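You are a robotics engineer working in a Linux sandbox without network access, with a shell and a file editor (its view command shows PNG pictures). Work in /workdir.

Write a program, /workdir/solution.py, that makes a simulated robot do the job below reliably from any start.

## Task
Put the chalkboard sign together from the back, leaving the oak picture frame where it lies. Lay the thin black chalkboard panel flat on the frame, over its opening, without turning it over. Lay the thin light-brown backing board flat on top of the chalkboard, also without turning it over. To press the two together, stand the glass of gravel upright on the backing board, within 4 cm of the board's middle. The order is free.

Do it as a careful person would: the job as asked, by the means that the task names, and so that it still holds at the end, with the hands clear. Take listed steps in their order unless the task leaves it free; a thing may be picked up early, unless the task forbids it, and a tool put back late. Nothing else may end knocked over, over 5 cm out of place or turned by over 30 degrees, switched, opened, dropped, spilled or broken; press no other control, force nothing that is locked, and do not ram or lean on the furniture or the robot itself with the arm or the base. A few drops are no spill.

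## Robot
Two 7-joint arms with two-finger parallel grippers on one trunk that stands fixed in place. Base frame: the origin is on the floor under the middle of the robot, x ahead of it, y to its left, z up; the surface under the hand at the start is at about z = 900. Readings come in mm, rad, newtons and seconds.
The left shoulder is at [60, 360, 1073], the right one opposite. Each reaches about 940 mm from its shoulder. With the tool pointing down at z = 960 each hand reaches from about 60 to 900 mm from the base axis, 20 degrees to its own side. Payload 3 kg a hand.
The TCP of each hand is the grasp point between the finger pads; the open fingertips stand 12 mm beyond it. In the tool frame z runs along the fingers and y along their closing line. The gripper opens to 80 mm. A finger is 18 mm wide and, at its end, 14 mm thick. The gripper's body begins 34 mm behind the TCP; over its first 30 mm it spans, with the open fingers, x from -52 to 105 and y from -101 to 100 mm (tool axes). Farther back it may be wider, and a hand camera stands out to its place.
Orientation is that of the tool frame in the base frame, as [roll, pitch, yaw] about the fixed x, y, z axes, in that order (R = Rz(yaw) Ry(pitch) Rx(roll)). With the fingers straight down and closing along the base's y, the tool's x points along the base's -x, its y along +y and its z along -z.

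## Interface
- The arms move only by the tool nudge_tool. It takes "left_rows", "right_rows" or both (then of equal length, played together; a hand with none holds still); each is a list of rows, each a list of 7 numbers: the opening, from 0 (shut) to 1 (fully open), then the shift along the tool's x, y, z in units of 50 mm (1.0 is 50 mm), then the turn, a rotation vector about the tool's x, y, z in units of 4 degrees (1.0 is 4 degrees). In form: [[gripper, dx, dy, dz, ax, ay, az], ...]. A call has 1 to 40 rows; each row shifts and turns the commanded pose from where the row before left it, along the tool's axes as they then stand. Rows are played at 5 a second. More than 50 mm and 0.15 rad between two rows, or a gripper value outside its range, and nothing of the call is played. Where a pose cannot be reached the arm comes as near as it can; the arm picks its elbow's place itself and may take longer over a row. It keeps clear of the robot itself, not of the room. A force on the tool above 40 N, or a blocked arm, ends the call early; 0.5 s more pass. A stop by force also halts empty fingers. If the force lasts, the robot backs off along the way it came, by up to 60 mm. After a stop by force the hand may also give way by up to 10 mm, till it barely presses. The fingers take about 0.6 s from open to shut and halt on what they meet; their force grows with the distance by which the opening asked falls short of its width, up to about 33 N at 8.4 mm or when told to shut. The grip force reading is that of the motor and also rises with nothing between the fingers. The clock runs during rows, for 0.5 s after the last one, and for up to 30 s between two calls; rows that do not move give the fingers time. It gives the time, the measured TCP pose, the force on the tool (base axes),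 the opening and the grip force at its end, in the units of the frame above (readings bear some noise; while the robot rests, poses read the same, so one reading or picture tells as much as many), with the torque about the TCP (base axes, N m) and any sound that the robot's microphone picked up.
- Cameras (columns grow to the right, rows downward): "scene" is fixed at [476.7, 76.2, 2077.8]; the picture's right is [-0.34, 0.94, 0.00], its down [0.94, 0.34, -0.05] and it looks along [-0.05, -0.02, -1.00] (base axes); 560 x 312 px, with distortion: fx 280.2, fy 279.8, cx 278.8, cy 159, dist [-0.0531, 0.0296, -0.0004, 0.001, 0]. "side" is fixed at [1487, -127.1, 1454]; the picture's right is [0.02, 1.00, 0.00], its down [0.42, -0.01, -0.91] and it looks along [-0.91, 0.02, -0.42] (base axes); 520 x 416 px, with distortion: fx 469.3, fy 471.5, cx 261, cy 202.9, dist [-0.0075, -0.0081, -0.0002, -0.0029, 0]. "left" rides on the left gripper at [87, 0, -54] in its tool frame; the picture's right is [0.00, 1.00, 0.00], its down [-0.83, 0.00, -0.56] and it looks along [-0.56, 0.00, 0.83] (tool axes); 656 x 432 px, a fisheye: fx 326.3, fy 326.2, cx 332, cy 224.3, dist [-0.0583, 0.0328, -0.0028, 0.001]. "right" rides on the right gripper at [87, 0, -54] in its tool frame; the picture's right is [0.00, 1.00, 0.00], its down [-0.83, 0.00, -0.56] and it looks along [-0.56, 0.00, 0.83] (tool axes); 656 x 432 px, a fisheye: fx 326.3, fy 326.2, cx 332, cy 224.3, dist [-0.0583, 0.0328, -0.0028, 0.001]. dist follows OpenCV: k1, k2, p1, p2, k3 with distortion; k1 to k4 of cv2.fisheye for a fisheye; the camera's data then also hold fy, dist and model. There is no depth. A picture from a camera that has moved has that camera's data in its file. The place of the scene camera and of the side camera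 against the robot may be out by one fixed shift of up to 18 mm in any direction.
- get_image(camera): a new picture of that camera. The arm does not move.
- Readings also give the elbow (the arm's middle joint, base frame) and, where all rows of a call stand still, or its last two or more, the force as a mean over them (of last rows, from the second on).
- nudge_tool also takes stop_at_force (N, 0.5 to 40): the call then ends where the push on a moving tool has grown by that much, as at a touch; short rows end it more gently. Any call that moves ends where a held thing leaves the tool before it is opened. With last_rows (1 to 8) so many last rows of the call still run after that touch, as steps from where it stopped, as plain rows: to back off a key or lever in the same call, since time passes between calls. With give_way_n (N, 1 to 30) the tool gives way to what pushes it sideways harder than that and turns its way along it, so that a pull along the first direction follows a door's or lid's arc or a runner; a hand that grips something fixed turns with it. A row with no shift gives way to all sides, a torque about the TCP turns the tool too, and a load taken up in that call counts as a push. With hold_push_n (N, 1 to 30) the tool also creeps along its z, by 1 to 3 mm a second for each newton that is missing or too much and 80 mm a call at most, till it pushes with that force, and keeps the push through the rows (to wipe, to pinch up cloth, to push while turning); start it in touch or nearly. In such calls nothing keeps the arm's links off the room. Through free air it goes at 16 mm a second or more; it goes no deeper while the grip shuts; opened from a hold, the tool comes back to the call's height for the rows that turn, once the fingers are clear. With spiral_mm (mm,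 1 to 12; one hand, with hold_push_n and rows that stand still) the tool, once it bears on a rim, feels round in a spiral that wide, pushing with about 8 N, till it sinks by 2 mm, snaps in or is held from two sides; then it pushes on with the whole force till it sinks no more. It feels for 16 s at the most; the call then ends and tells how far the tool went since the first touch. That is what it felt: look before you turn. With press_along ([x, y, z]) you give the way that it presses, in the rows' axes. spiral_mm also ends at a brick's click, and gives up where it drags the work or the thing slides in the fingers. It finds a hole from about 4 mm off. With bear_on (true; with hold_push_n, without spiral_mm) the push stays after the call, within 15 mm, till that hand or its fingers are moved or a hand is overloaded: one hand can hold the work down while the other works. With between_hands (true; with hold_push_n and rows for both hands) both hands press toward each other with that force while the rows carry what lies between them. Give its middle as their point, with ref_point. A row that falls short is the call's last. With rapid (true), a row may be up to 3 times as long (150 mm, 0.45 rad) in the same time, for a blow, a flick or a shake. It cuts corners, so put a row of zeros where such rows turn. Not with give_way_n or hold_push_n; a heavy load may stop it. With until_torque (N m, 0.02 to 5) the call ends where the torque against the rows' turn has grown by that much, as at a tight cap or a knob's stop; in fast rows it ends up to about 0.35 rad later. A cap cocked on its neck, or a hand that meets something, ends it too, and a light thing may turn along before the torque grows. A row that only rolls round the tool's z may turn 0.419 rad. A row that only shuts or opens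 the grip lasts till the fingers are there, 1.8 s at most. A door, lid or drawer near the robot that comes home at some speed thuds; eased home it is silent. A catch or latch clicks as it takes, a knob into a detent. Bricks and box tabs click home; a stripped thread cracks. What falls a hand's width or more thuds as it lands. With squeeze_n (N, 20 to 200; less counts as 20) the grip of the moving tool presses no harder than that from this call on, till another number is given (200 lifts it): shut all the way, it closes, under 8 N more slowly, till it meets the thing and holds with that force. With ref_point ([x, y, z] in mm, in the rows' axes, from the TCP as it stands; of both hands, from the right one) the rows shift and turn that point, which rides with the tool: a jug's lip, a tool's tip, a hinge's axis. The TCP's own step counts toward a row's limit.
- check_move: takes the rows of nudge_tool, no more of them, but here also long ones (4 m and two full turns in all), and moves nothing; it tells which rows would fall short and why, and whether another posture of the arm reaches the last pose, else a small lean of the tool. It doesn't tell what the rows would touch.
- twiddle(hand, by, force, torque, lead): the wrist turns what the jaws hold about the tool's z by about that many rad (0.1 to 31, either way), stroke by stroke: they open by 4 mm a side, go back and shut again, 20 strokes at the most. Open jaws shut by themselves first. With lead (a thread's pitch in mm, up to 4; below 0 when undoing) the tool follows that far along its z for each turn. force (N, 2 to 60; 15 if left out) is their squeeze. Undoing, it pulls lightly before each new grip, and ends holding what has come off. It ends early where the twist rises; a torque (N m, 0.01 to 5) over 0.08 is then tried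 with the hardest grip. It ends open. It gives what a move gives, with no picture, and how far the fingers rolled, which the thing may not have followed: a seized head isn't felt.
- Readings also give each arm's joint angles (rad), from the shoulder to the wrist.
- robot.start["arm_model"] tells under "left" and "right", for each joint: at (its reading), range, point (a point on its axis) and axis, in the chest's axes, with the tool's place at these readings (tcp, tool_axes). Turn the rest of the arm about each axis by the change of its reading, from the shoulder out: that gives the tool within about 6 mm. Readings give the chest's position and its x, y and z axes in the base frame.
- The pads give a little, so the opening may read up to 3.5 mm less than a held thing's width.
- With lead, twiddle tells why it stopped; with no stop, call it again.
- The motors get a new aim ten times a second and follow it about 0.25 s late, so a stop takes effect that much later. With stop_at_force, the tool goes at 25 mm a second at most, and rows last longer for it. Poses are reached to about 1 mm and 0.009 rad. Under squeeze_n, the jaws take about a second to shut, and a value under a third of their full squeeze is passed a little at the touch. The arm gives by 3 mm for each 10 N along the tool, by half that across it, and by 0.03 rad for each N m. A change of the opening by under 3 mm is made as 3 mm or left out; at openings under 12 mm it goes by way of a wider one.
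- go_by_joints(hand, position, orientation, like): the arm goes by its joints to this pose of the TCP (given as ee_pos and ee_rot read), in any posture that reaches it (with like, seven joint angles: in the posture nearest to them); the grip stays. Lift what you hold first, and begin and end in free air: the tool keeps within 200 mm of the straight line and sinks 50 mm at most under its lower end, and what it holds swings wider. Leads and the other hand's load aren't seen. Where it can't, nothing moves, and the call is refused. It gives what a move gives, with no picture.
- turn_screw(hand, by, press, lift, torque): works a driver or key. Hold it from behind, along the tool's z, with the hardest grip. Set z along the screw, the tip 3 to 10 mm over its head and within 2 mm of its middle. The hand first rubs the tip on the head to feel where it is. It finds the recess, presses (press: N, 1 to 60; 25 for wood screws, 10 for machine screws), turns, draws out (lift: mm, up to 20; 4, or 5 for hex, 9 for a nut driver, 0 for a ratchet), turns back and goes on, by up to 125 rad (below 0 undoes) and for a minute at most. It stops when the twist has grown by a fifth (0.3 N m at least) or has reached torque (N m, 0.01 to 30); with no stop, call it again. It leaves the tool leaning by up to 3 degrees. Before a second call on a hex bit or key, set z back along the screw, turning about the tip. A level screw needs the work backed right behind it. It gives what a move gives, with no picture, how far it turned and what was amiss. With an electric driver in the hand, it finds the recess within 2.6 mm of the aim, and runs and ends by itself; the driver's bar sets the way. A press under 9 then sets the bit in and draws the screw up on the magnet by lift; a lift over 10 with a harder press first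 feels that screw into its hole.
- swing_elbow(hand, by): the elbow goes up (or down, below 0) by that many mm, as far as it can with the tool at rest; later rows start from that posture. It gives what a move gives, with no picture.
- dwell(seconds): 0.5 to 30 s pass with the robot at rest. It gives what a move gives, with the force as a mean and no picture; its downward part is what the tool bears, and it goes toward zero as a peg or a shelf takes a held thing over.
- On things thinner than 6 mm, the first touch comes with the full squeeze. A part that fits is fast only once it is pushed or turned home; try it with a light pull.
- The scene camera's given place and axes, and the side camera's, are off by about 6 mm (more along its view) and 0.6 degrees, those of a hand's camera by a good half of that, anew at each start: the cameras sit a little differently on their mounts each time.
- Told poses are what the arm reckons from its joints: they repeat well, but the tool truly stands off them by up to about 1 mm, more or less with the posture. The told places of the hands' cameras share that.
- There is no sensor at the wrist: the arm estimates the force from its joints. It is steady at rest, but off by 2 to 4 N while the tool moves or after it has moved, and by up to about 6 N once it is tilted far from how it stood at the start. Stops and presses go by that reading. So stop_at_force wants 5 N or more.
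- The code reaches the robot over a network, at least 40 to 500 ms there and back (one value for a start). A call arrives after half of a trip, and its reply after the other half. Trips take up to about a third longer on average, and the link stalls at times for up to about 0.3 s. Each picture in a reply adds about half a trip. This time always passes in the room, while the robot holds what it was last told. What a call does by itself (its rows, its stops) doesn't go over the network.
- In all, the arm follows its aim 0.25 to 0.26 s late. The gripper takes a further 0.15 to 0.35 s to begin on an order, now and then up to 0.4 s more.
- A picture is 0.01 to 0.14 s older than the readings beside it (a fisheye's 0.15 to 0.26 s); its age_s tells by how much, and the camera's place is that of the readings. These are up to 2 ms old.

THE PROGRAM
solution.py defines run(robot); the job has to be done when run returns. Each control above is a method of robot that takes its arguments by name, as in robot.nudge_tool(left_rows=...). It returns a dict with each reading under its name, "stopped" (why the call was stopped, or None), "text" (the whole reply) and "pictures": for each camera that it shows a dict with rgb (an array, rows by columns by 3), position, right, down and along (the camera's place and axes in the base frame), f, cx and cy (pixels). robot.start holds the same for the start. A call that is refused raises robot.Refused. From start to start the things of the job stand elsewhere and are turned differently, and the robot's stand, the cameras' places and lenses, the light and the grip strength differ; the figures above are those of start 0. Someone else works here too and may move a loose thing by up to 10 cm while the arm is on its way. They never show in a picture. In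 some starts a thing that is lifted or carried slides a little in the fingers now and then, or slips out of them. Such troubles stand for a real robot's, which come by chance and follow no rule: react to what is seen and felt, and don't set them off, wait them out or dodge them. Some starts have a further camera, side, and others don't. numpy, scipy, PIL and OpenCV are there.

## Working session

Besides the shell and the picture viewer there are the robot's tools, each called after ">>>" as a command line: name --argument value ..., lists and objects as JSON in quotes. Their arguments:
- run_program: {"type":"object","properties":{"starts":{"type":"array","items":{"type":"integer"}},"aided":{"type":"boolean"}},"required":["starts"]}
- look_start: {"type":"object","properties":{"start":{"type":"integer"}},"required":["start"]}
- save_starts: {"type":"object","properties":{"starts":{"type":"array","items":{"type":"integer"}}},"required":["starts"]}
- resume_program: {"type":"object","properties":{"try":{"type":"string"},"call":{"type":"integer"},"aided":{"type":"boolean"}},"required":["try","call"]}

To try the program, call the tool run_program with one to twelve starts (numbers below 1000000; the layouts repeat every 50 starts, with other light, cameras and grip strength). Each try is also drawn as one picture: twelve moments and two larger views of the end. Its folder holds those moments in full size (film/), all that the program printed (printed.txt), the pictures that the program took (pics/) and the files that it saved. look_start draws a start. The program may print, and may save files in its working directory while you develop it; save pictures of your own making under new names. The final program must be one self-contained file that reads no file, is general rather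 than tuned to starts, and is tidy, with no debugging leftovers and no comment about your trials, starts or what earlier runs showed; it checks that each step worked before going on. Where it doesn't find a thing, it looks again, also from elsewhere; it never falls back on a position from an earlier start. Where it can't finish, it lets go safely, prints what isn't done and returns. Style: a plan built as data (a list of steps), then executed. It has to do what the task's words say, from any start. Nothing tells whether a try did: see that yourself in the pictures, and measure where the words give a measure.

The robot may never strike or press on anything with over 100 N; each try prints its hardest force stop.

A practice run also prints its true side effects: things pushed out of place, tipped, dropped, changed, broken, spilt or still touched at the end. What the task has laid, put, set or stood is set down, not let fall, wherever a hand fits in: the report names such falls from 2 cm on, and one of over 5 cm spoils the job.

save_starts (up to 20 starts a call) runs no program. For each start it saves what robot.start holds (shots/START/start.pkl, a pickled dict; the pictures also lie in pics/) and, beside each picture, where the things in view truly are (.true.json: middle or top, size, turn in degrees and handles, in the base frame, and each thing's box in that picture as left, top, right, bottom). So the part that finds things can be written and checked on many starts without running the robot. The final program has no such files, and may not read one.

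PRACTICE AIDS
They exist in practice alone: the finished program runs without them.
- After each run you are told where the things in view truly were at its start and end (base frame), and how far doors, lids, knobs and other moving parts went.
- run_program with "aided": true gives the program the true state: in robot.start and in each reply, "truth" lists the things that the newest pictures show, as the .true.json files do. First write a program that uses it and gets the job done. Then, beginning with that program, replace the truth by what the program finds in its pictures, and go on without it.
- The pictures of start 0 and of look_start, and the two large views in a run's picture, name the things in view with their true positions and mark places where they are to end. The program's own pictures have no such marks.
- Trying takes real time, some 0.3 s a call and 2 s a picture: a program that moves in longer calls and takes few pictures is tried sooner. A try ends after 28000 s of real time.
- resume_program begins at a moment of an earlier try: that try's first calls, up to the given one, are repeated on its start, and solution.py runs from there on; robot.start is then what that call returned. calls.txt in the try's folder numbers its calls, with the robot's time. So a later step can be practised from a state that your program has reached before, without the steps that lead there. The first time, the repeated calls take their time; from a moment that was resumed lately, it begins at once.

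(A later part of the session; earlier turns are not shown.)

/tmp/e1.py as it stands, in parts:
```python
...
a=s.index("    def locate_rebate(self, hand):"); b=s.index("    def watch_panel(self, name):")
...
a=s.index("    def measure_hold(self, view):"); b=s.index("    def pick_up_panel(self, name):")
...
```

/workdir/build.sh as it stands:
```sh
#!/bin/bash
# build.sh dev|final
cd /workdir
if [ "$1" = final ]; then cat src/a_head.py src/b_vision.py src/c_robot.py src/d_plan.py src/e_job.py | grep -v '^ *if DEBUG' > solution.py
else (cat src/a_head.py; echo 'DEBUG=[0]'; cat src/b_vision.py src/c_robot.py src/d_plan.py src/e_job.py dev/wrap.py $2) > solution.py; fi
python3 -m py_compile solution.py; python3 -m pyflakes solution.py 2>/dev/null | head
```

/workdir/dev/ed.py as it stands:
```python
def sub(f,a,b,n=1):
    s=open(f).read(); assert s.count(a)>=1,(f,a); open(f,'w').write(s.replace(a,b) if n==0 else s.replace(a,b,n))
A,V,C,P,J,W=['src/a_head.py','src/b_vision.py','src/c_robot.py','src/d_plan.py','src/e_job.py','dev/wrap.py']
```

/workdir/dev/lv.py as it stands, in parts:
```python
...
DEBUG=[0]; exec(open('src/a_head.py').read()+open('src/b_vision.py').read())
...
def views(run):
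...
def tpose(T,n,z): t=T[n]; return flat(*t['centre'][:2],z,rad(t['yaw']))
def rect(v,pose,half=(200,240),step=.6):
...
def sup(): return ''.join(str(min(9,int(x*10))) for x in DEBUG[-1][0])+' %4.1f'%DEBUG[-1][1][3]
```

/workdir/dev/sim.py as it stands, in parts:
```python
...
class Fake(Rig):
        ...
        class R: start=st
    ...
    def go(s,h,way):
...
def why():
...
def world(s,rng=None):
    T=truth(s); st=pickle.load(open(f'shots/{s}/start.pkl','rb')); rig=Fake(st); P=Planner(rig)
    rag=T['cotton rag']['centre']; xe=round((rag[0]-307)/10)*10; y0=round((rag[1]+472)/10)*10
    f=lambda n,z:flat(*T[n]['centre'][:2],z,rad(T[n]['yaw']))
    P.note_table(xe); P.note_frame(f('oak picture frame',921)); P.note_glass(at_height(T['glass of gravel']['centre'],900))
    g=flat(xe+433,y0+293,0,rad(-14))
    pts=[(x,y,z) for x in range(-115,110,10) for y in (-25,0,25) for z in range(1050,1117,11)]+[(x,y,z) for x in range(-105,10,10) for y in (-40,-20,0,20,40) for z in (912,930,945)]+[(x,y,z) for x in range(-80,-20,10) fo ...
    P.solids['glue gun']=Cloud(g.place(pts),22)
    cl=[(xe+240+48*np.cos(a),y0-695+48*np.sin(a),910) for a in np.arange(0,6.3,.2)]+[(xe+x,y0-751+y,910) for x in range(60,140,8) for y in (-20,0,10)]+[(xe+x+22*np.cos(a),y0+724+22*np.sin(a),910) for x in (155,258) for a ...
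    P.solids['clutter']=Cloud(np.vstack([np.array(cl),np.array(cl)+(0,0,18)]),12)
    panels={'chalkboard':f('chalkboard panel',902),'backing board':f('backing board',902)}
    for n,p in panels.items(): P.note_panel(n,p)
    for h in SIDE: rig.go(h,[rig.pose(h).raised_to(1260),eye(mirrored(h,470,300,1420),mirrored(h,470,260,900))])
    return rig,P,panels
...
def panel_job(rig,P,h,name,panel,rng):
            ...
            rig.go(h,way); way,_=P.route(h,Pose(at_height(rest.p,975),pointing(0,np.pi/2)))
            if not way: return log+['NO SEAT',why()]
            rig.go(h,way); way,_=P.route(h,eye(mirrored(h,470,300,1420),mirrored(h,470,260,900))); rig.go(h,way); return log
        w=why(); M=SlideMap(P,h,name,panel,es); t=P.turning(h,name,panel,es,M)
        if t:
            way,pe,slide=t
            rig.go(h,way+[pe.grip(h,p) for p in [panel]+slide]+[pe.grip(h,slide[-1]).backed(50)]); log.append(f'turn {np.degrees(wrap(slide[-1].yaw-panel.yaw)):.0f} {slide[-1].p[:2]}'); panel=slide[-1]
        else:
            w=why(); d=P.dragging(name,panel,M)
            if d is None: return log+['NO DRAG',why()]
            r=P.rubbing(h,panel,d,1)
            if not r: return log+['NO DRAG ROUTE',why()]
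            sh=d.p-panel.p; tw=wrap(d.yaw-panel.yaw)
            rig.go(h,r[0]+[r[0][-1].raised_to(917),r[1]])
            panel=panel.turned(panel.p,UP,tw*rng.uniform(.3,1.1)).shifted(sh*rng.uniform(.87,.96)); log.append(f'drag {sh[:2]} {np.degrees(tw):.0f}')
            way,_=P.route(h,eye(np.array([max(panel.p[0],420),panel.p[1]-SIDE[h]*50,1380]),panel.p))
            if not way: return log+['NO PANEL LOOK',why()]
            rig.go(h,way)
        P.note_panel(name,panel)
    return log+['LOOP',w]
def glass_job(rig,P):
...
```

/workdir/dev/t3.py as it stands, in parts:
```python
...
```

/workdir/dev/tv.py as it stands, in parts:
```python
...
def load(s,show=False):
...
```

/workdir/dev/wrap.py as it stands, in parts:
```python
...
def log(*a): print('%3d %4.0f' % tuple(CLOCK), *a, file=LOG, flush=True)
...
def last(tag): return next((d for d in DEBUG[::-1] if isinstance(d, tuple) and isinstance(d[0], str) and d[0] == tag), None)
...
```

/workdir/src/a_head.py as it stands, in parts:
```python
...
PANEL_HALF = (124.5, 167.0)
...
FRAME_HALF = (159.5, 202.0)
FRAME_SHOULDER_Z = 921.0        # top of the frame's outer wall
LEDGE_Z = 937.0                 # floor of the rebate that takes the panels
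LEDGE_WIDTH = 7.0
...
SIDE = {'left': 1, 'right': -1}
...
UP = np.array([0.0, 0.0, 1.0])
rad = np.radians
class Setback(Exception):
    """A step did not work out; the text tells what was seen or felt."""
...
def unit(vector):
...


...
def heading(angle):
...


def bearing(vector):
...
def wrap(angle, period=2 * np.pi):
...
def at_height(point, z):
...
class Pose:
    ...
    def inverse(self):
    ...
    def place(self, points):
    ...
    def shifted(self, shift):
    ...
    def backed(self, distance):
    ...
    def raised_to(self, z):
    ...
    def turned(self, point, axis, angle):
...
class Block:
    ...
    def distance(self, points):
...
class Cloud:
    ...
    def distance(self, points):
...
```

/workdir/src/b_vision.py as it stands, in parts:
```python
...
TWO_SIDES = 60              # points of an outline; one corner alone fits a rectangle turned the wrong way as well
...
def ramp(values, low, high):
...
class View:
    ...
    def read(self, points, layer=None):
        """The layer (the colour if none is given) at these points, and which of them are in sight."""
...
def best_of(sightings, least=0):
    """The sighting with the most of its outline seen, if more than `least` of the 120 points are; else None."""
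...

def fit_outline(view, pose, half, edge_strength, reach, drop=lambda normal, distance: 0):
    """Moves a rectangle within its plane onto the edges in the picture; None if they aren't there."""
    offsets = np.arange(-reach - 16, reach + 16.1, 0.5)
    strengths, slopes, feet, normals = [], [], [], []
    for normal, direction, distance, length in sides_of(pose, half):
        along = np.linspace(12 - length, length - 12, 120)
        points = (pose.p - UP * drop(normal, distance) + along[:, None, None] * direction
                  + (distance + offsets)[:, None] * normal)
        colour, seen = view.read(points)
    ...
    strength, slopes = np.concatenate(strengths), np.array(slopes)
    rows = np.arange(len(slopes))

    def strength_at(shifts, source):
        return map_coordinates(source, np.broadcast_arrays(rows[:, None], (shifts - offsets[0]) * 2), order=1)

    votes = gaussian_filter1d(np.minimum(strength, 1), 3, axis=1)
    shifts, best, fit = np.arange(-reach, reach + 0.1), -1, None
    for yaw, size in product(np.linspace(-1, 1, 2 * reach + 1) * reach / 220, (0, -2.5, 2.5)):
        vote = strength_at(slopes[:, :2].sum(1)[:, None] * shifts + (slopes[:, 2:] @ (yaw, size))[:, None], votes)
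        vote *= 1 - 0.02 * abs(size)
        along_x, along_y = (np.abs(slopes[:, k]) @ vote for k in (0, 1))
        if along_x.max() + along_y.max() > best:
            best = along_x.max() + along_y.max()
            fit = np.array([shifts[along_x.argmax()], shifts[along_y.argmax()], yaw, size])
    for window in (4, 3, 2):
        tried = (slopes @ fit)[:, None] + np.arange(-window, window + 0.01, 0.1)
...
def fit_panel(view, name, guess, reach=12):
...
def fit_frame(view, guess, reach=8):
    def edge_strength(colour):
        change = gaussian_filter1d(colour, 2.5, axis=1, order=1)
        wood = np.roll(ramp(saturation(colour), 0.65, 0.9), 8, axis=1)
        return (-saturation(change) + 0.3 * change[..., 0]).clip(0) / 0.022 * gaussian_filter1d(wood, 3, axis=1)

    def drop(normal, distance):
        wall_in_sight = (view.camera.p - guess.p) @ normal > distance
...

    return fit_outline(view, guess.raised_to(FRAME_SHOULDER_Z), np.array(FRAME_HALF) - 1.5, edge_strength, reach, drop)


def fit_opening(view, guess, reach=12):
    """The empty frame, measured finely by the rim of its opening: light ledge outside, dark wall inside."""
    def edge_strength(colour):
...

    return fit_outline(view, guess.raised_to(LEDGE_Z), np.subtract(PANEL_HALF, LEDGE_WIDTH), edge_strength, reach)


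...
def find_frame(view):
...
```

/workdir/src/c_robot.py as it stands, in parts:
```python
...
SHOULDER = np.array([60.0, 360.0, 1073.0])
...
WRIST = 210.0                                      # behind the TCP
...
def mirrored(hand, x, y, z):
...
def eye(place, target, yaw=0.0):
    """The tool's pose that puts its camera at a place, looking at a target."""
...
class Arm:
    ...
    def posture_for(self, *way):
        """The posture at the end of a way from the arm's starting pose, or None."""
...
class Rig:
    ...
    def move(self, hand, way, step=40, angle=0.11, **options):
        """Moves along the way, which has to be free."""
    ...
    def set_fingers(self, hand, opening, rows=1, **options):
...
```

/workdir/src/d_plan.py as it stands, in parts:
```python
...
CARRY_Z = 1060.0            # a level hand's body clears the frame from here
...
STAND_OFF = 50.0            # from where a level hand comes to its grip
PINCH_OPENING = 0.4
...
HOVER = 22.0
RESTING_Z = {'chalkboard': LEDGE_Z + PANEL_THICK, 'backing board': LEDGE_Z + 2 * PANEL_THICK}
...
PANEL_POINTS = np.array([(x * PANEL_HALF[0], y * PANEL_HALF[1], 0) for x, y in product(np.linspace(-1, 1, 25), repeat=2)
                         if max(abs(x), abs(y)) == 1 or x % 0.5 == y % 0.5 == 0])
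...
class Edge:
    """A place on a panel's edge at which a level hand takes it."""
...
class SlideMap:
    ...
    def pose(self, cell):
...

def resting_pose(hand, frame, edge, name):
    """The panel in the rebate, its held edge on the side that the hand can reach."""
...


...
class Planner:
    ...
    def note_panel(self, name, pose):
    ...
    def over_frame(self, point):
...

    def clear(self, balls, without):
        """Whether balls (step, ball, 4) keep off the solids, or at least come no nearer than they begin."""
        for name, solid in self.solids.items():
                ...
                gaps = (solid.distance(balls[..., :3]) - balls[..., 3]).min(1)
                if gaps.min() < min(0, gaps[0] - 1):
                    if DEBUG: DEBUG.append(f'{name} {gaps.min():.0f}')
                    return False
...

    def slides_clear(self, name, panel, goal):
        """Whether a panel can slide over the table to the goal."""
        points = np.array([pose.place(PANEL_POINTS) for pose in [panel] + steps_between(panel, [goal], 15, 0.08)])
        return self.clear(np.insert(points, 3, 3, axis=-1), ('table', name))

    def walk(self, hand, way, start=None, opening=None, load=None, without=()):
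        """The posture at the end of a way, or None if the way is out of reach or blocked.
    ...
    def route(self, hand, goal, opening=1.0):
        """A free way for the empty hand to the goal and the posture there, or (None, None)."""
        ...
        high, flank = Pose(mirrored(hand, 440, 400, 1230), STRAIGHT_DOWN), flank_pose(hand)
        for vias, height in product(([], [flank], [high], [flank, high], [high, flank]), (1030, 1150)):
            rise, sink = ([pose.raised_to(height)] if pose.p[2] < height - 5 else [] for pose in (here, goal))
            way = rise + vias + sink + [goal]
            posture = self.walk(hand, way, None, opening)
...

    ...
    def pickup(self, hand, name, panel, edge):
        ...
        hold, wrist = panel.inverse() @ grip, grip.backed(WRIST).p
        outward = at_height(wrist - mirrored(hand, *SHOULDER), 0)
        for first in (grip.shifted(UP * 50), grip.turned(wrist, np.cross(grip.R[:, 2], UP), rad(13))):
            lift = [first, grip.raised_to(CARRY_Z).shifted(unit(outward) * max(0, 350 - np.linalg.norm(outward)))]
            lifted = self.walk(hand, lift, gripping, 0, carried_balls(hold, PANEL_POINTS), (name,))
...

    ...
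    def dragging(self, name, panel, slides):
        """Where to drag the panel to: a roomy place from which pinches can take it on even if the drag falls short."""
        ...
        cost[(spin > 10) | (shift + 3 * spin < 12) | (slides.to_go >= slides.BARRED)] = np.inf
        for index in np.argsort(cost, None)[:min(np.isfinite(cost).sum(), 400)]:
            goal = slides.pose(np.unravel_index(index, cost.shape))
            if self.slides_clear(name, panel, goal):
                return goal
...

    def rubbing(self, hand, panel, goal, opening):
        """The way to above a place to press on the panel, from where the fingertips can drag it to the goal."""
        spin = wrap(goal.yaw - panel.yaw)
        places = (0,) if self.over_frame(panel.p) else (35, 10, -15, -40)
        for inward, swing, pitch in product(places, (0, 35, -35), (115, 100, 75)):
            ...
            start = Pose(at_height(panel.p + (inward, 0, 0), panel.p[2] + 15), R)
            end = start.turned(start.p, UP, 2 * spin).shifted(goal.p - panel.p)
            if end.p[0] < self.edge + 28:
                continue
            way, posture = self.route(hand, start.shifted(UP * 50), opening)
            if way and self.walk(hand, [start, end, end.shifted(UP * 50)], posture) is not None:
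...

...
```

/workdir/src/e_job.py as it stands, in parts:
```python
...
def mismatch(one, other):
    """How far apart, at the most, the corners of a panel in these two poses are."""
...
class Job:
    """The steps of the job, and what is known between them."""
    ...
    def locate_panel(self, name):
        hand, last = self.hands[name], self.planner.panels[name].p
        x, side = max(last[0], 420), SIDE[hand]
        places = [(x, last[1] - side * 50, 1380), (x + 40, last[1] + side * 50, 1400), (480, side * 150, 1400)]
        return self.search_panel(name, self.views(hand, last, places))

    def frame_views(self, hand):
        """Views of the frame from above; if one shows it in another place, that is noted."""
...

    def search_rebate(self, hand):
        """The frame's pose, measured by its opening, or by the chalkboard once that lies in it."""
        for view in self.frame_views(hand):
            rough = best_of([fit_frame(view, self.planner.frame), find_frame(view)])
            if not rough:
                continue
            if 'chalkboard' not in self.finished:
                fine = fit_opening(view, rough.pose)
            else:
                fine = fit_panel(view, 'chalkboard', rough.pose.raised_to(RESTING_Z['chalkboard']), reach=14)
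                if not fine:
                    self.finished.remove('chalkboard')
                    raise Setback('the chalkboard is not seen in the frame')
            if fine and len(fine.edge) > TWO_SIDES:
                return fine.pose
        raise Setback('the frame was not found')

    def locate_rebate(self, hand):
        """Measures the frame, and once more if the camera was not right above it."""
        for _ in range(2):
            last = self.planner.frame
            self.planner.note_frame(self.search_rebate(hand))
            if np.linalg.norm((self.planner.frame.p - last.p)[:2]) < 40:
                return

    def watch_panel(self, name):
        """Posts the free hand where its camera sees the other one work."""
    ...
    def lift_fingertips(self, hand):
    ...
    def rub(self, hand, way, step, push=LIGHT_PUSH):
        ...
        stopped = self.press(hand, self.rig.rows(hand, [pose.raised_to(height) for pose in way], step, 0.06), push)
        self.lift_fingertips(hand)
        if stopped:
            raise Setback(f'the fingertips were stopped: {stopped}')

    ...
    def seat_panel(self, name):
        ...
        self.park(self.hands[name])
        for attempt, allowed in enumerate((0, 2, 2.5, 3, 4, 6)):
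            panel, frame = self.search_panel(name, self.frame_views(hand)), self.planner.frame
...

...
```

```bash
cd /workdir; cat > dev/t4.py <<'EOF'
exec(open('dev/lv.py').read())
for run in sorted(glob.glob('runs/01[7-9]_start*')+glob.glob('runs/02*_start*')):
    try: Vs=views(run)
    except Exception as e: continue
    L=open(run+'/log.txt').read().split('\n'); out=[]; stage=None
    for l in L:
        if 'seat the chalk' in l: stage='chalkboard'
        elif 'seat the back' in l: stage='backing board'
        elif 'seated' in l or 'SETBACK' in l: stage=None
        if stage and '  panel ' in l or '  frame left' in l:
            c=int(l.split()[0]); name=stage or 'chalkboard'
            if c not in Vs: continue
            h,v,T=Vs[c]; tp=tpose(T,'oak picture frame',937); z=939 if name=='chalkboard' else 941
            pp=tpose(T,'chalkboard panel' if name=='chalkboard' else name,z)
            r=fit_frame(v,tp.shifted(np.array([2,-2,0]))); p=fit_panel(v,name,pp)
            if not(r and p): out.append('NONE%d%d'%(bool(r),bool(p))); continue
            d=(p.pose.p-pp.p)-(r.pose.p-tp.p); a=np.degrees(wrap((p.pose.yaw-pp.yaw)-(r.pose.yaw-tp.yaw),np.pi))
            out.append('%4.1f %4.1f %4.1f %3d'%(d[0],d[1],a,len(r.edge)))
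    print(run[5:],*out,sep=' |')
EOF
python3 dev/t4.py
```

```text
017_start58 |-0.3 -0.3  0.2  87 | 0.3 -0.1  0.1  87 | 0.3 -0.3  0.0  86 | 0.2 -1.0  0.1  88 |-0.8  0.3 -0.0  84
017_start65 | 0.5  1.2 -0.6  99 | 0.7  0.4 -0.5  99 | 1.0  0.5 -0.7 102 | 0.1  0.6 -0.8  99 | 0.0 -0.2 -0.7 100 | 0.7 -0.8 -0.6 101 | 0.2 -0.2 -0.0 101 | 0.2 -0.1 -0.0 101 | 0.1  0.3 -0.0 101
017_start66 | 0.3  0.0  0.7  91 |-0.1  0.1  0.9  92 | 0.1 -0.5  0.9  83 |-0.4 -0.3  0.0  83 |-0.6 -0.1  0.1  79
017_start70 | 0.2  0.3  0.2  87 | 0.8  0.2  0.2  90 | 0.8  0.5  0.4  90 | 0.3 -0.3  0.5  87 |-0.2 -0.4 -0.1  89 |-0.1  0.6 -0.0  88 | 0.8 -0.3 -0.0  87
017_start73 | 0.4  1.2 -0.2  86 |-0.1  0.9 -0.3  88 |-1.1  0.5 -0.4  87 |-0.2  0.1 -0.4  87 |-0.1 -0.8 -0.4  83 | 0.0 -0.5 -0.2  82 |-0.3 -0.1 -0.0  84
017_start76 |-0.1 -0.1  0.1 111 | 0.4  0.6  0.1 112 | 0.5 -0.1  0.3 111 | 0.8 -0.4  0.3 115 |-0.1 -0.2  0.0 111 | 0.1 -0.3  0.0 115 | 0.7  0.1 -0.1 113
017_start77 | 0.7  0.4  0.0  82 | 1.1  0.0 -0.0  84 | 1.1 -0.5  0.1  86 | 1.2 -0.4  0.2  81 |-0.2 -1.7  0.1  84 | 0.2 -0.9  0.0  85 |-0.1 -1.5 -0.0  84
017_start79 | 0.4  0.6  0.4  87 | 0.1  0.4  0.4  87 |-0.0  0.4  0.4  86 | 0.2 -0.8  0.2  93 |-0.0 -0.0 -0.1  93 |-0.5  0.5 -0.1  94 |-0.1  0.3 -0.2  92
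018_start51 |-0.3  0.3 -0.2  85 |-0.9  0.2 -0.2  83 |-0.6 -0.0 -0.2  84 |-0.8  0.9 -0.2  85 |-0.5  0.4 -0.3  86 |-0.1  0.2 -0.2  84
018_start52 | 1.1  0.4  0.2  83 | 0.7 -0.2  0.2  80 | 1.6 -0.4  0.2  80 | 0.6  0.1  0.6  80 |-0.5 -1.7  0.2  82 |-0.5 -1.1  0.0  84 | 0.2 -0.4  0.0  81 |-0.5 -0.5 -0.1  78 |-0.2 -0.4 -0.1  79
018_start54 |-0.9  1.7  0.3  86 | 0.1  1.5  0.3  85 |-0.2  1.3  0.4  82 | 0.2  0.5  0.5  87 |-0.7  0.1 -0.7  84 |-0.7 -0.3  0.2  88 |-0.3 -0.1  0.0  85 |-0.9  0.4  0.1  86
018_start55 |-0.1  1.5  0.3  84 | 0.0  1.1  0.3  81 | 0.3  0.6  0.4  81 | 0.2 -0.2  0.4  77 |-1.1 -0.1  0.3  79 |-0.3  0.7 -0.1  75 |-0.6  0.8 -0.0  74
018_start57 | 0.2  1.4  0.2  87 | 0.2  0.1  0.2  86 | 0.0  0.8  0.1  83 | 0.1  0.6  0.1  84 |-0.1 -0.6 -0.8  84 |-0.1 -0.4 -0.0  85
018_start59 | 0.8  0.6  0.1  89 | 1.1  0.4  0.1  89 | 0.7  0.5  0.1  83 |-0.2 -0.1  0.1  82 |-0.1  0.2 -0.0  80
018_start60 | 0.0  0.9  0.0  88 | 0.3 -0.1  0.0  90
018_start61 | 0.8 -0.3  0.7  88 | 0.5 -0.5  0.6  87 | 0.6 -0.5  0.7  90 | 0.5 -0.6  0.5  79 | 0.4 -0.8 -0.1  76 |-0.0 -0.7  0.3  76
018_start62 | 1.1 -0.0 -0.1  85 | 1.0 -0.2 -0.1  82 | 1.3  0.2 -0.0  87 | 0.2 -0.3 -0.1  88 | 0.5 -1.0 -0.0  90 | 0.1 -0.8 -0.1  85
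018_start63 |-1.1  0.8  0.0  83 |-1.1  0.6 -0.0  85 |-1.2  1.2  0.0  85 |-0.5 -0.2 -0.1  87 |-0.4  0.2  0.0  83 |-0.3  0.2 -0.0  87
019_start110 | 0.4 -0.5  0.2  88 | 0.5  0.4  0.1  88 | 0.6  0.6  0.2  91 | 0.1 -1.1  0.2  89 | 0.0 -0.7 -0.1  88 | 0.6 -0.6 -0.0  88 |-0.1 -0.3 -0.0  90
019_start113 | 0.8  0.1  0.2  84 | 0.5  0.1  0.1  80 | 0.6 -1.2 -0.0  83 |-0.5 -1.9  0.1  82 |-0.6 -2.3  0.0  81
019_start64 | 1.3  0.5  0.2  82 | 1.1  0.4  0.2  83 | 0.3  0.1  0.2  83 | 0.4 -0.7  0.3  86 | 0.4 -0.5  0.1  84 | 0.6 -0.9 -0.1  88 |-0.1 -0.6 -0.1  87
019_start67 |-0.6 -0.2 -0.0  90 |-0.8 -0.7 -0.1  90 | 0.2 -1.7  0.0  81 | 1.0 -2.1 -0.1  88 | 0.6 -1.0  0.0  89
019_start68 | 0.3  0.7 -0.2  83 | 0.2 -0.1 -0.2  85 | 1.1 -0.1 -0.2  82 | 1.2  0.5 -0.1  83 | 0.1 -1.2 -0.1  83 |-0.4 -0.2 -0.1  84
019_start69 | 0.0 -0.3  0.1  86 |-0.2  0.5  0.1  85 | 1.2 -7.9  0.3  78 | 1.1 -4.2  0.3  75 | 1.0 -8.0  0.2  86
```

```bash
cd /workdir; grep "frame left\| panel" runs/019_start69/log.txt | tail -3; cat > /tmp/v1.py <<'EOF'
exec(open('dev/lv.py').read())
Vs=views('runs/019_start69')
c=[int(l.split()[0]) for l in open('runs/019_start69/log.txt') if '  frame left' in l][0]
h,v,T=Vs[c]
tp=tpose(T,'oak picture frame',921)
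for sh in ((2,-2),(0,0),(0,4)):
  r=fit_frame(v,tp.shifted(np.array([*sh,0]))); print(r.pose.p-tp.p,sup(),v.camera.p)
im=rect(v,tp,(200,250),.6)
for p in tp.inverse().place(r.edge): cv2.circle(im,(int((p[1]+250)/.6),int((p[0]+200)/.6)),1,(0,255,0),-1)
cv2.imwrite('/tmp/a.png',im)
EOF
python3 /tmp/v1.py
```

```text
139  278  frame left [531.1 -51.7] 0.1 9999 err [ 1.1 -1.7] 0.1 | z 921.0 tilt 0
162  323  panel [531.7 -56.3] 0.1 err [ 0.7 -2.3] 0.1 | z 942.0 tilt 0
169  339  panel [531.6 -52.4] -0.0 err [ 0.6 -1.4] -0.0 | z 940.0 tilt 0
[-0.2  6.2  0. ] 9096  2.0 [ 490.8   48.1 1339.4]
[-0.2  6.   0. ] 9096  2.0 [ 490.8   48.1 1339.4]
[-0.1  6.   0. ] 9096  2.0 [ 490.8   48.1 1339.4]
```

View /tmp/a.png

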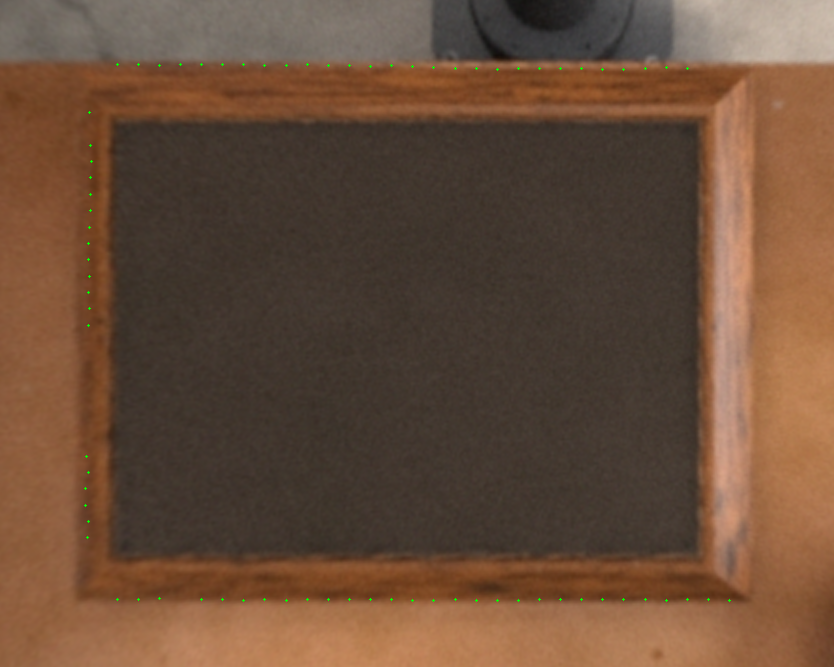

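```bash
cd /workdir; cat > /tmp/e3.py <<'EOF'
exec(open('dev/ed.py').read())
sub(V,"def fit_outline(view, pose, half, edge_strength, reach, drop=lambda normal, distance: 0):","def fit_outline(view, pose, half, edge_strength, reach, sizes=(0, -2.5, 2.5), drop=lambda normal, distance: 0):")
sub(V,"reach / 220, (0, -2.5, 2.5)):","reach / 220, sizes):")
sub(V,"    return fit_outline(view, guess.raised_to(FRAME_SHOULDER_Z), np.array(FRAME_HALF) - 1.5, edge_strength, reach, drop)",
"    half = np.subtract(FRAME_HALF, 1.5)\n    return fit_outline(view, guess.raised_to(FRAME_SHOULDER_Z), half, edge_strength, reach, drop=drop)")
sub(V,"    return fit_outline(view, guess.raised_to(LEDGE_Z), np.subtract(PANEL_HALF, LEDGE_WIDTH), edge_strength, reach)",
"    half = np.subtract(PANEL_HALF, LEDGE_WIDTH)\n    return fit_outline(view, guess.raised_to(LEDGE_Z), half, edge_strength, reach, sizes=(0,))")
s=open(J).read()
a=s.index("    def search_rebate(self, hand):"); b=s.index("    def locate_rebate(self, hand):")
s=s[:a]+'''    def search_rebate(self, hand):
        """The frame's pose, measured by the chalkboard that lies in it, or else by its opening.

        Shadows and glare can mislead, so the opening has to agree with the frame's outline or with another view.
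        """
        earlier = []
        for view in self.frame_views(hand):
            outline = best_of([fit_frame(view, self.planner.frame), find_frame(view)])
            if not outline:
                continue
            if 'chalkboard' in self.finished:
                board = fit_panel(view, 'chalkboard', outline.pose.raised_to(RESTING_Z['chalkboard']), reach=14)
                if not board:
                    self.finished.remove('chalkboard')
                    raise Setback('the chalkboard is not seen in the frame')
                if len(board.edge) > TWO_SIDES:
                    return board.pose
                continue
            opening = fit_opening(view, outline.pose)
            if opening and len(opening.edge) > TWO_SIDES:
                if any(mismatch(opening.pose, other.pose) < 3 for other in (outline, *earlier)):
                    return opening.pose
                earlier.append(opening)
        raise Setback('the frame was not found')

'''+s[b:]
open(J,'w').write(s)
sub(J,"(0, 2, 2.5, 3, 4, 6)","(0, 2, 2.5, 3, 4, 6, 12)")
sub(J,'''        self.lift_fingertips(hand)
        if stopped:''','''        if DEBUG: log(' rubbed at %.1f' % self.rig.pose(hand).p[2], round(np.degrees(np.arcsin(-self.rig.pose(hand).R[2, 2]))))
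        self.lift_fingertips(hand)
        if stopped:''')
EOF
python3 /tmp/e3.py; python3 dev/t3.py | grep 113; ./build.sh dev
```

```text
019_start113   1.0  -0.1 -0.5 87 |   0.5   0.2 -0.4 8858  0.4 |   0.5   0.2 -0.4 8858  0.4
```

```bash
cd /workdir; ./build.sh final; awk 'length>120{print FILENAME":"FNR": "$0}' src/*.py | grep -v "if DEBUG"; python3 - <<'EOF'
import re
s=open('solution.py').read()
for n in re.findall(r'^\s*(?:def|class) (\w+)|^([A-Z_]+) =',s,re.M):
    n=n[0] or n[1]
    if len(re.findall(r'\b'+n+r'\b',s))<2: print('unused',n)
EOF
wc solution.py; ./build.sh dev
```

```text
src/b_vision.py:79:     """The likeliest poses, for different turns, at which the evidence fits bands (from, to, weight) round an outline."""
src/d_plan.py:87:         self.toll = 6 * ramp(self.gap, 22, 0) ** 2 + ramp(pinch_room, 10, 0) + self.BARRED * (np.minimum(self.gap, pinch_room) < 0)
src/d_plan.py:285:             way = [here.raised_to(z), *poses, Pose(at_height(propped.p, z), (rest @ hold).R), propped.shifted(UP * HOVER)]
src/d_plan.py:298:             edges = [Edge(index, SIDE[hand] * offset, SIDE[hand] * rad(slant), depth) for offset, slant, depth in choices]
src/d_plan.py:360:             if way and self.walk(hand, [*grips, grips[-1].backed(STAND_OFF)], posture, 0.4, without=(name,)) is not None:
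unused __matmul__
unused run
 1628  9130 77942 solution.py
```

```bash
cd /workdir; cat > /tmp/e4.py <<'EOF'
exec(open('dev/ed.py').read())
sub(V,'"""The likeliest poses, for different turns, at which the evidence fits bands (from, to, weight) round an outline."""','"""The likeliest poses of an outline, each turned differently, judged by bands (from, to, weight) round it."""')
sub(P,"""        self.toll = 6 * ramp(self.gap, 22, 0) ** 2 + ramp(pinch_room, 10, 0) + self.BARRED * (np.minimum(self.gap, pinch_room) < 0)
""","""        self.toll = (6 * ramp(self.gap, 22, 0) ** 2 + ramp(pinch_room, 10, 0)
                     + self.BARRED * (np.minimum(self.gap, pinch_room) < 0))
""")
sub(P,"""            way = [here.raised_to(z), *poses, Pose(at_height(propped.p, z), (rest @ hold).R), propped.shifted(UP * HOVER)]
""","""            above = Pose(at_height(propped.p, z), (rest @ hold).R)
            way = [here.raised_to(z), *poses, above, propped.shifted(UP * HOVER)]
""")
sub(P,"""            edges = [Edge(index, SIDE[hand] * offset, SIDE[hand] * rad(slant), depth) for offset, slant, depth in choices]
""","""            edges = [Edge(index, SIDE[hand] * offset, SIDE[hand] * rad(slant), depth)
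                     for offset, slant, depth in choices]
""")
sub(P,"""            if way and self.walk(hand, [*grips, grips[-1].backed(STAND_OFF)], posture, 0.4, without=(name,)) is not None:
""","""            onward = [*grips, grips[-1].backed(STAND_OFF)]
            if way and self.walk(hand, onward, posture, PINCH_OPENING, without=(name,)) is not None:
""")
EOF
python3 /tmp/e4.py; for f in runs/01[5-9]_start*/log.txt; do if grep -q "SETBACK the chalkboard \(lies else\|is not seen where\)" $f; then echo $f $(grep "edge" $f | grep -o "edge [0-9.]*" | head -1) $(grep -m1 "  panel" $f | cut -c16-36) '->' $(grep -A3 -m1 SETBACK $f | grep "  panel" | cut -c16-38); fi; done
```

```text
runs/017_start65/log.txt edge 300.0 [407.3 533.8] 1.9 er -> [455.2 478.5] 2.0 err
runs/018_start52/log.txt edge 362.0 [471.2 464.1] 0.4 er -> [530. 454.] 0.8 err [1
runs/018_start55/log.txt edge 248.0 [369.7 410.6] -0.2 e -> [429.4 412.9] -0.0 err
runs/018_start63/log.txt edge 302.0 [418. 411.8] -0.0 e -> [457.8 489.8] -0.1 err
runs/019_start64/log.txt edge 262.0 [409. 361.5] 1.9 er -> [370.1 408.3] 1.9 err
runs/019_start67/log.txt edge 350.0 [485.2 424.3] 2.3 er -> [513.5 336.8] 0.7 err
```

```bash
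cd /workdir; cat > dev/sim2.py <<'EOF'
import sys; a=sys.argv[1:]; sys.argv=sys.argv[:1]
exec(open('dev/sim.py').read())
for s in map(int,a):
    rig,P,panels=world(s%30); t0=time.time(); rng=np.random.default_rng(s+1000); out=[]
    for h,n in (('left','chalkboard'),('right','backing board')):
        for _ in range(200):
            d=heading(rng.uniform(0,6.3))*rng.uniform(50,100); p=panels[n].shifted(d)
            gap=min((sol.distance(p.place(PANEL_POINTS))+getattr(sol,'margin',0)*(k in('frame','clutter','glue gun'))).min() for k,sol in P.solids.items() if k not in('table',n))
            if gap>8 and p.p[0]>P.edge+70: break
        P.note_panel(n,p)
        try: r=panel_job(rig,P,h,n,p,rng)
        except Exception as e: r=['EXC',repr(e)]
        out+=[f'd{d[0]:.0f},{d[1]:.0f} g{gap:.0f}',*r,'||']
        P.note_panel(n,P.frame.raised_to(939))
        rig.q[h]=rig.arms[h].posture_for(eye(mirrored(h,470,300,1420),mirrored(h,470,260,900)))
    print(s,*out,'%.0f'%(time.time()-t0),flush=True)
EOF
(seq 0 59 | OMP_NUM_THREADS=1 xargs -P 2 -n 1 python3 dev/sim2.py > /tmp/sim2.txt 2>&1); wc -l /tmp/sim2.txt; grep "NO\|LOOP\|EXC\|rror" /tmp/sim2.txt | sed -e 's/\[[^]]*\]//g' | cut -c1-220
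```

```text
60 /tmp/sim2.txt
2 d21,52 g68 drag  0 turn 36  pick s0/0/D20 in44z1060 || d61,-28 g13 NO DRAG {'clutter': 400} || 6
7 d82,39 g12 drag  0 turn 33  NO DRAG ROUTE {'reach': 270} || d31,-67 g8 drag  0 turn -36  pick s0/0/D20 in44z1060 || 9
10 d63,43 g35 drag  0 turn 36  pick s0/0/D20 in44z1060 || d52,-70 g13 NO DRAG {'clutter': 400} || 6
13 d87,-3 g10 drag  0 turn 33  pick s0/0/D20 in44z1060 || d75,-26 g12 NO DRAG {'clutter': 400} || 4
14 d-73,31 g71 turn 24  turn 9  pick s0/0/D20 in40z1060 || d81,-58 g15 NO DRAG {'clutter': 400} || 6
16 d10,71 g41 drag  -6 turn -18  pick s0/0/D20 in61z1060 || d73,-29 g14 NO DRAG {'clutter': 400} || 3
25 d33,54 g26 drag  0 turn 24  pick s0/0/D20 in38z1060 || d-29,-41 g46 turn -24  NO DRAG ROUTE {'reach': 270} || 7
27 d77,14 g15 drag  0 turn 36  pick s0/0/D20 in44z1150 || d83,-54 g12 NO DRAG {'clutter': 400} || 7
28 d72,-5 g18 drag  0 turn 33  pick s0/0/D20 in44z1060 || d50,-35 g19 NO DRAG {'clutter': 400} || 6
33 d29,63 g63 drag  0 turn 36  pick s0/0/D20 in44z1060 || d41,-73 g11 NO DRAG {'clutter': 400} || 6
37 d-29,59 g67 turn 27  turn 9  pick s0/0/D20 in44z1060 || d75,-53 g19 NO DRAG {'clutter': 400} || 7
40 d24,88 g8 drag  0 turn 36  pick s0/0/D20 in44z1060 || d59,-47 g30 NO DRAG {'clutter': 400} || 6
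42 d31,73 g53 drag  0 turn 36  pick s0/0/D20 in44z1060 || d43,-32 g15 NO DRAG {'clutter': 400} || 6
44 d93,7 g11 NO DRAG ROUTE {'glue': 200, 'reach': 7} || d94,19 g8 drag  0 turn -36  pick s0/0/D20 in44z1060 || 6
46 d77,48 g11 drag  -6 turn -15  pick s0/0/D20 in61z1060 || d40,-52 g13 NO DRAG {'clutter': 400} || 3
52 d-15,73 g53 drag  0 turn 36  pick s0/0/D20 in44z1060 || d46,-35 g17 NO DRAG {'clutter': 400} || 5
50 d-65,-0 g22 drag  0 turn -9  turn -18  pick s40/15/D12 in49z1060 || d56,-37 g21 NO DRAG {'clutter': 400} || 21
57 d-28,52 g74 turn 36  pick s0/0/D20 in44z1060 || d64,-43 g26 NO DRAG {'clutter': 400} || 4
59 d4,96 g30 drag  0 turn 12  pick s60/15/D12 in38z1060 || d67,-36 g20 NO DRAG {'clutter': 400} || 16
```

```bash
cd /workdir; cat > /tmp/e5.py <<'EOF'
exec(open('dev/ed.py').read())
sub(P,'''        spin = wrap(goal.yaw - panel.yaw)
        places = (0,) if self.over_frame(panel.p) else (35, 10, -15, -40)''','''        shift, spin = goal.p - panel.p, wrap(goal.yaw - panel.yaw)
        places = (0,) if self.over_frame(panel.p) else (35, 10, -15, -40, -70)''')
sub(P,'''            end = start.turned(start.p, UP, 2 * spin).shifted(goal.p - panel.p)
            if end.p[0] < self.edge + 28:
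                continue
''','''            share = min(1, (start.p[0] - self.edge - 28) / max(-shift[0], 1))
            if share < 0.3:
                continue
            end = start.turned(start.p, UP, 2 * spin).shifted(share * shift)
''')
sub(P,'''"""The way to above a place to press on the panel, from where the fingertips can drag it to the goal."""''','''"""The way to above a place to press on the panel, and the hand's pose after a drag toward the goal."""''')
sub(P,'''    def clear(self, balls, without):
        """Whether balls (step, ball, 4) keep off the solids, or at least come no nearer than they begin."""''','''    def clear(self, balls, without, slack=1):
        """Whether balls (step, ball, 4) keep off the solids, or at least come hardly nearer than they begin."""''')
sub(P,"if gaps.min() < min(0, gaps[0] - 1):\n                    if DEBUG: DEBUG.append(f'{name}","if gaps.min() < min(0, gaps[0] - slack):\n                    if DEBUG: DEBUG.append(f'{name}")
sub(P,'''    def slides_clear(self, name, panel, goal):''','''    def slides_clear(self, name, panel, goal, slack):''')
sub(P,"axis=-1), ('table', name))","axis=-1), ('table', name), slack)")
sub(P,'''        for index in np.argsort(cost, None)[:min(np.isfinite(cost).sum(), 400)]:
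            goal = slides.pose(np.unravel_index(index, cost.shape))
            if self.slides_clear(name, panel, goal):''','''        for slack, index in product((1, 8, 30), np.argsort(cost, None)[:min(np.isfinite(cost).sum(), 400)]):
            goal = slides.pose(np.unravel_index(index, cost.shape))
            if self.slides_clear(name, panel, goal, slack):''')
sub('dev/sim.py','''            w=why(); d=P.dragging(name,panel,M)
''','''            way,_=P.route(h,eye(np.array([max(panel.p[0],420),panel.p[1]-SIDE[h]*50,1380]),panel.p))
            if not way: return log+['NO PANEL LOOK0',why()]
            rig.go(h,way)
            w=why(); d=P.dragging(name,panel,M)
''')
sub('dev/sim.py',"sh=d.p-panel.p;","sh=at_height(r[1].p-r[0][-1].p,0);")
EOF
python3 /tmp/e5.py; (echo 2 7 10 13 14 16 25 27 28 33 37 40 42 44 46 52 50 57 59 $(seq 60 99) | OMP_NUM_THREADS=1 xargs -P 2 -n 1 python3 dev/sim2.py > /tmp/sim2.txt 2>&1); wc -l /tmp/sim2.txt; grep "NO\|LOOP\|EXC\|rror" /tmp/sim2.txt | sed -e 's/\[[^]]*\]//g' | cut -c1-220; grep "^44 \|^7 \|^25 " /tmp/sim2.txt
```

```text
59 /tmp/sim2.txt
7 d82,39 g12 NO PANEL LOOK0 {'reach': 10} || d-37,-47 g44 turn -24  turn -12  pick s0/0/D20 in44z1060 || 3
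25 d33,54 g26 NO PANEL LOOK0 {'reach': 10} || d-29,-41 g46 turn -24  turn -12  pick s0/0/D20 in45z1060 || 3
37 d-29,59 g67 turn 27  turn 9  pick s0/0/D20 in44z1060 || d75,-53 g19 NO PANEL LOOK0 {'reach': 10} || 6
46 d77,48 g11 NO PANEL LOOK0 {'reach': 10} || d40,-52 g13 drag  0 turn 9  pick s-40/-15/D16 in61z1060 || 3
67 d87,-45 g10 NO PANEL LOOK0 {'reach': 10} || d79,3 g9 NO PANEL LOOK0 {'reach': 10} || 2
69 d96,-1 g11 NO PANEL LOOK0 {'reach': 10} || d37,-70 g11 drag  0 turn -36  pick s0/0/D20 in44z1060 || 3
85 d-2,70 g40 drag  0 turn 24  pick s0/0/D20 in38z1060 || d78,-39 g17 NO PANEL LOOK0 {'reach': 10} || 6
91 d51,27 g33 drag  0 turn 24  NO PANEL LOOK0 {'reach': 160} || d46,-83 g8 drag  0 turn -36  pick s0/0/D20 in44z1060 || 7
92 d69,9 g21 drag  0 turn 36  pick s0/0/D20 in44z1060 || d92,-9 g8 NO PANEL LOOK0 {'reach': 10} || 6
7 d82,39 g12 NO PANEL LOOK0 {'reach': 10} || d-37,-47 g44 turn -24 [ 460. -456.] turn -12 [ 454. -456.] pick s0/0/D20 in44z1060 || 3
25 d33,54 g26 NO PANEL LOOK0 {'reach': 10} || d-29,-41 g46 turn -24 [ 460. -440.] turn -12 [ 454. -440.] pick s0/0/D20 in45z1060 || 3
44 d93,7 g11 drag [-175.   28.] 0 turn 24 [298. 392.] turn 9 [298. 392.] pick s0/0/D20 in40z1060 || d18,-88 g8 drag [-78.   2.] 0 turn -36 [ 304. -536.] pick s0/0/D20 in44z1060 || 11
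```

```bash
cd /workdir; python3 - <<'EOF'
exec(open('dev/ed.py').read())
sub(J,'''        x, side = max(last[0], 420), SIDE[hand]
        places = [(x, last[1] - side * 50, 1380), (x + 40, last[1] + side * 50, 1400), (480, side * 150, 1400)]''','''        x, side = np.clip(last[0], 420, 520), SIDE[hand]
        places = [(x, last[1] - side * 50, 1380), (x + 30, last[1] + side * 50, 1350), (480, side * 150, 1400)]''')
sub('dev/sim.py',"max(panel.p[0],420)","np.clip(panel.p[0],420,520)",0)
sub('dev/sim.py',"if not way: return log+['NO PANEL LOOK0',why()]","if not way: return log+['NO PANEL LOOK0',why(),rig.pose(h).p,np.degrees(bearing(rig.pose(h).R[:,2])),np.degrees(rig.q[h]),np.degrees(rig.arms[h].low),np.degrees(rig.arms[h].high)]")
EOF
(echo 7 25 37 46 67 69 85 91 92 | OMP_NUM_THREADS=1 xargs -P 2 -n 1 python3 dev/sim2.py 2>&1)| grep "NO\|LOOP\|EXC\|rror"
```

```text
25 d33,54 g26 drag [-107.    2.] 0 turn 24 [448. 472.] pick s0/0/D20 in38z1060 || d-29,-41 g46 turn -24 [ 460. -440.] NO PANEL LOOK0 {'reach': 160} [ 250. -555.  903.] 21.000074969332157 [-28.  25. -58. 162.  76. 111. -91.] [-164.  -99. -164.    6. -164.  -33. -209.] [164.  99. 164. 174. 164. 179. 119.] || 7
7 d82,39 g12 drag [-142.   -1.] 0 turn 33 [454. 448.] NO PANEL LOOK0 {'reach': 160} [233. 541. 903.] -27.000045029472734 [-32.  24. -56. 160.  68. 111. -93.] [-164.  -99. -164.    6. -164.  -33. -209.] [164.  99. 164. 174. 164. 179. 119.] || d31,-67 g8 drag [-91.   3.] 0 turn -36 [ 454. -464.] pick s0/0/D20 in44z1060 || 8
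91 d51,27 g33 drag [-132.   24.] 0 turn 24 [366. 448.] NO PANEL LOOK0 {'reach': 160} [165. 572. 902.] -12.999701008370476 [  -8.  -34. -115.  165.   36.   70.  -66.] [-164.  -99. -164.    6. -164.  -33. -209.] [164.  99. 164. 174. 164. 179. 119.] || d46,-83 g8 drag [-106.    3.] 0 turn -36 [ 354. -480.] pick s0/0/D20 in44z1060 || 7
```

```bash
cd /workdir; python3 - <<'EOF'
exec(open('dev/ed.py').read())
sub(P,'''def resting_pose(''','''def hoisted(hand, pose, z, radius):
    """The tool raised to a height, its wrist moved out to at least that radius from the shoulder."""
    outward = at_height(pose.backed(WRIST).p - mirrored(hand, *SHOULDER), 0)
    return pose.raised_to(z).shifted(unit(outward) * max(0, radius - np.linalg.norm(outward)))


def resting_pose(''')
sub(P,'''        outward = at_height(wrist - mirrored(hand, *SHOULDER), 0)
''','')
sub(P,"grip.raised_to(CARRY_Z).shifted(unit(outward) * max(0, 350 - np.linalg.norm(outward)))]","hoisted(hand, grip, CARRY_Z, 350)]")
sub(P,'''        for vias, height in product(([], [flank], [high], [flank, high], [high, flank]), (1030, 1150)):
            rise, sink = ([pose.raised_to(height)] if pose.p[2] < height - 5 else [] for pose in (here, goal))
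''','''        detours = ([], [flank], [high], [flank, high], [high, flank])
        for vias, (z, radius) in product(detours, ((1030, 0), (1150, 0), (1030, 320))):
            rise, sink = ([hoisted(hand, pose, z, radius)] if pose.p[2] < z - 5 else [] for pose in (here, goal))
''')
EOF
(echo 7 25 91 $(seq 100 139) | OMP_NUM_THREADS=1 xargs -P 2 -n 1 python3 dev/sim2.py 2>&1) > /tmp/sim2.txt; wc -l /tmp/sim2.txt; grep "NO\|LOOP\|EXC\|rror" /tmp/sim2.txt
```

```text
43 /tmp/sim2.txt
```

```bash
cd /workdir; cat > dev/force.py <<'EOF'

FORCED = set(); _carry = Job.carry
def carry(self, way, step=25, angle=0.07):
    name, hand, rig = self.load.name, self.load.hand, self.rig
    def drop(n):
        FORCED.add(name); _carry(self, way[:n], step, angle); log('FORCED DROP', name, rig.pose(hand).p)
        if name == 'glass': rig.set_fingers(hand, 1); rig.move(hand, [rig.pose(hand).backed(60)]); rig.set_fingers(hand, 0)
        else: rig.opening[hand] = 0.1; rig.set_fingers(hand, 0.1); rig.move(hand, [rig.pose(hand).backed(60)], step=45); rig.set_fingers(hand, 0)
        raise Setback('forced')
    if name not in FORCED:
        if name == 'chalkboard': drop(1)
        if name == 'backing board' and len(way) > 2: drop(len(way) - 1)
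        if name == 'glass': drop(2)
    _carry(self, way, step, angle)
Job.carry = carry
EOF
./build.sh dev dev/force.py
```

```text
(no output)
```

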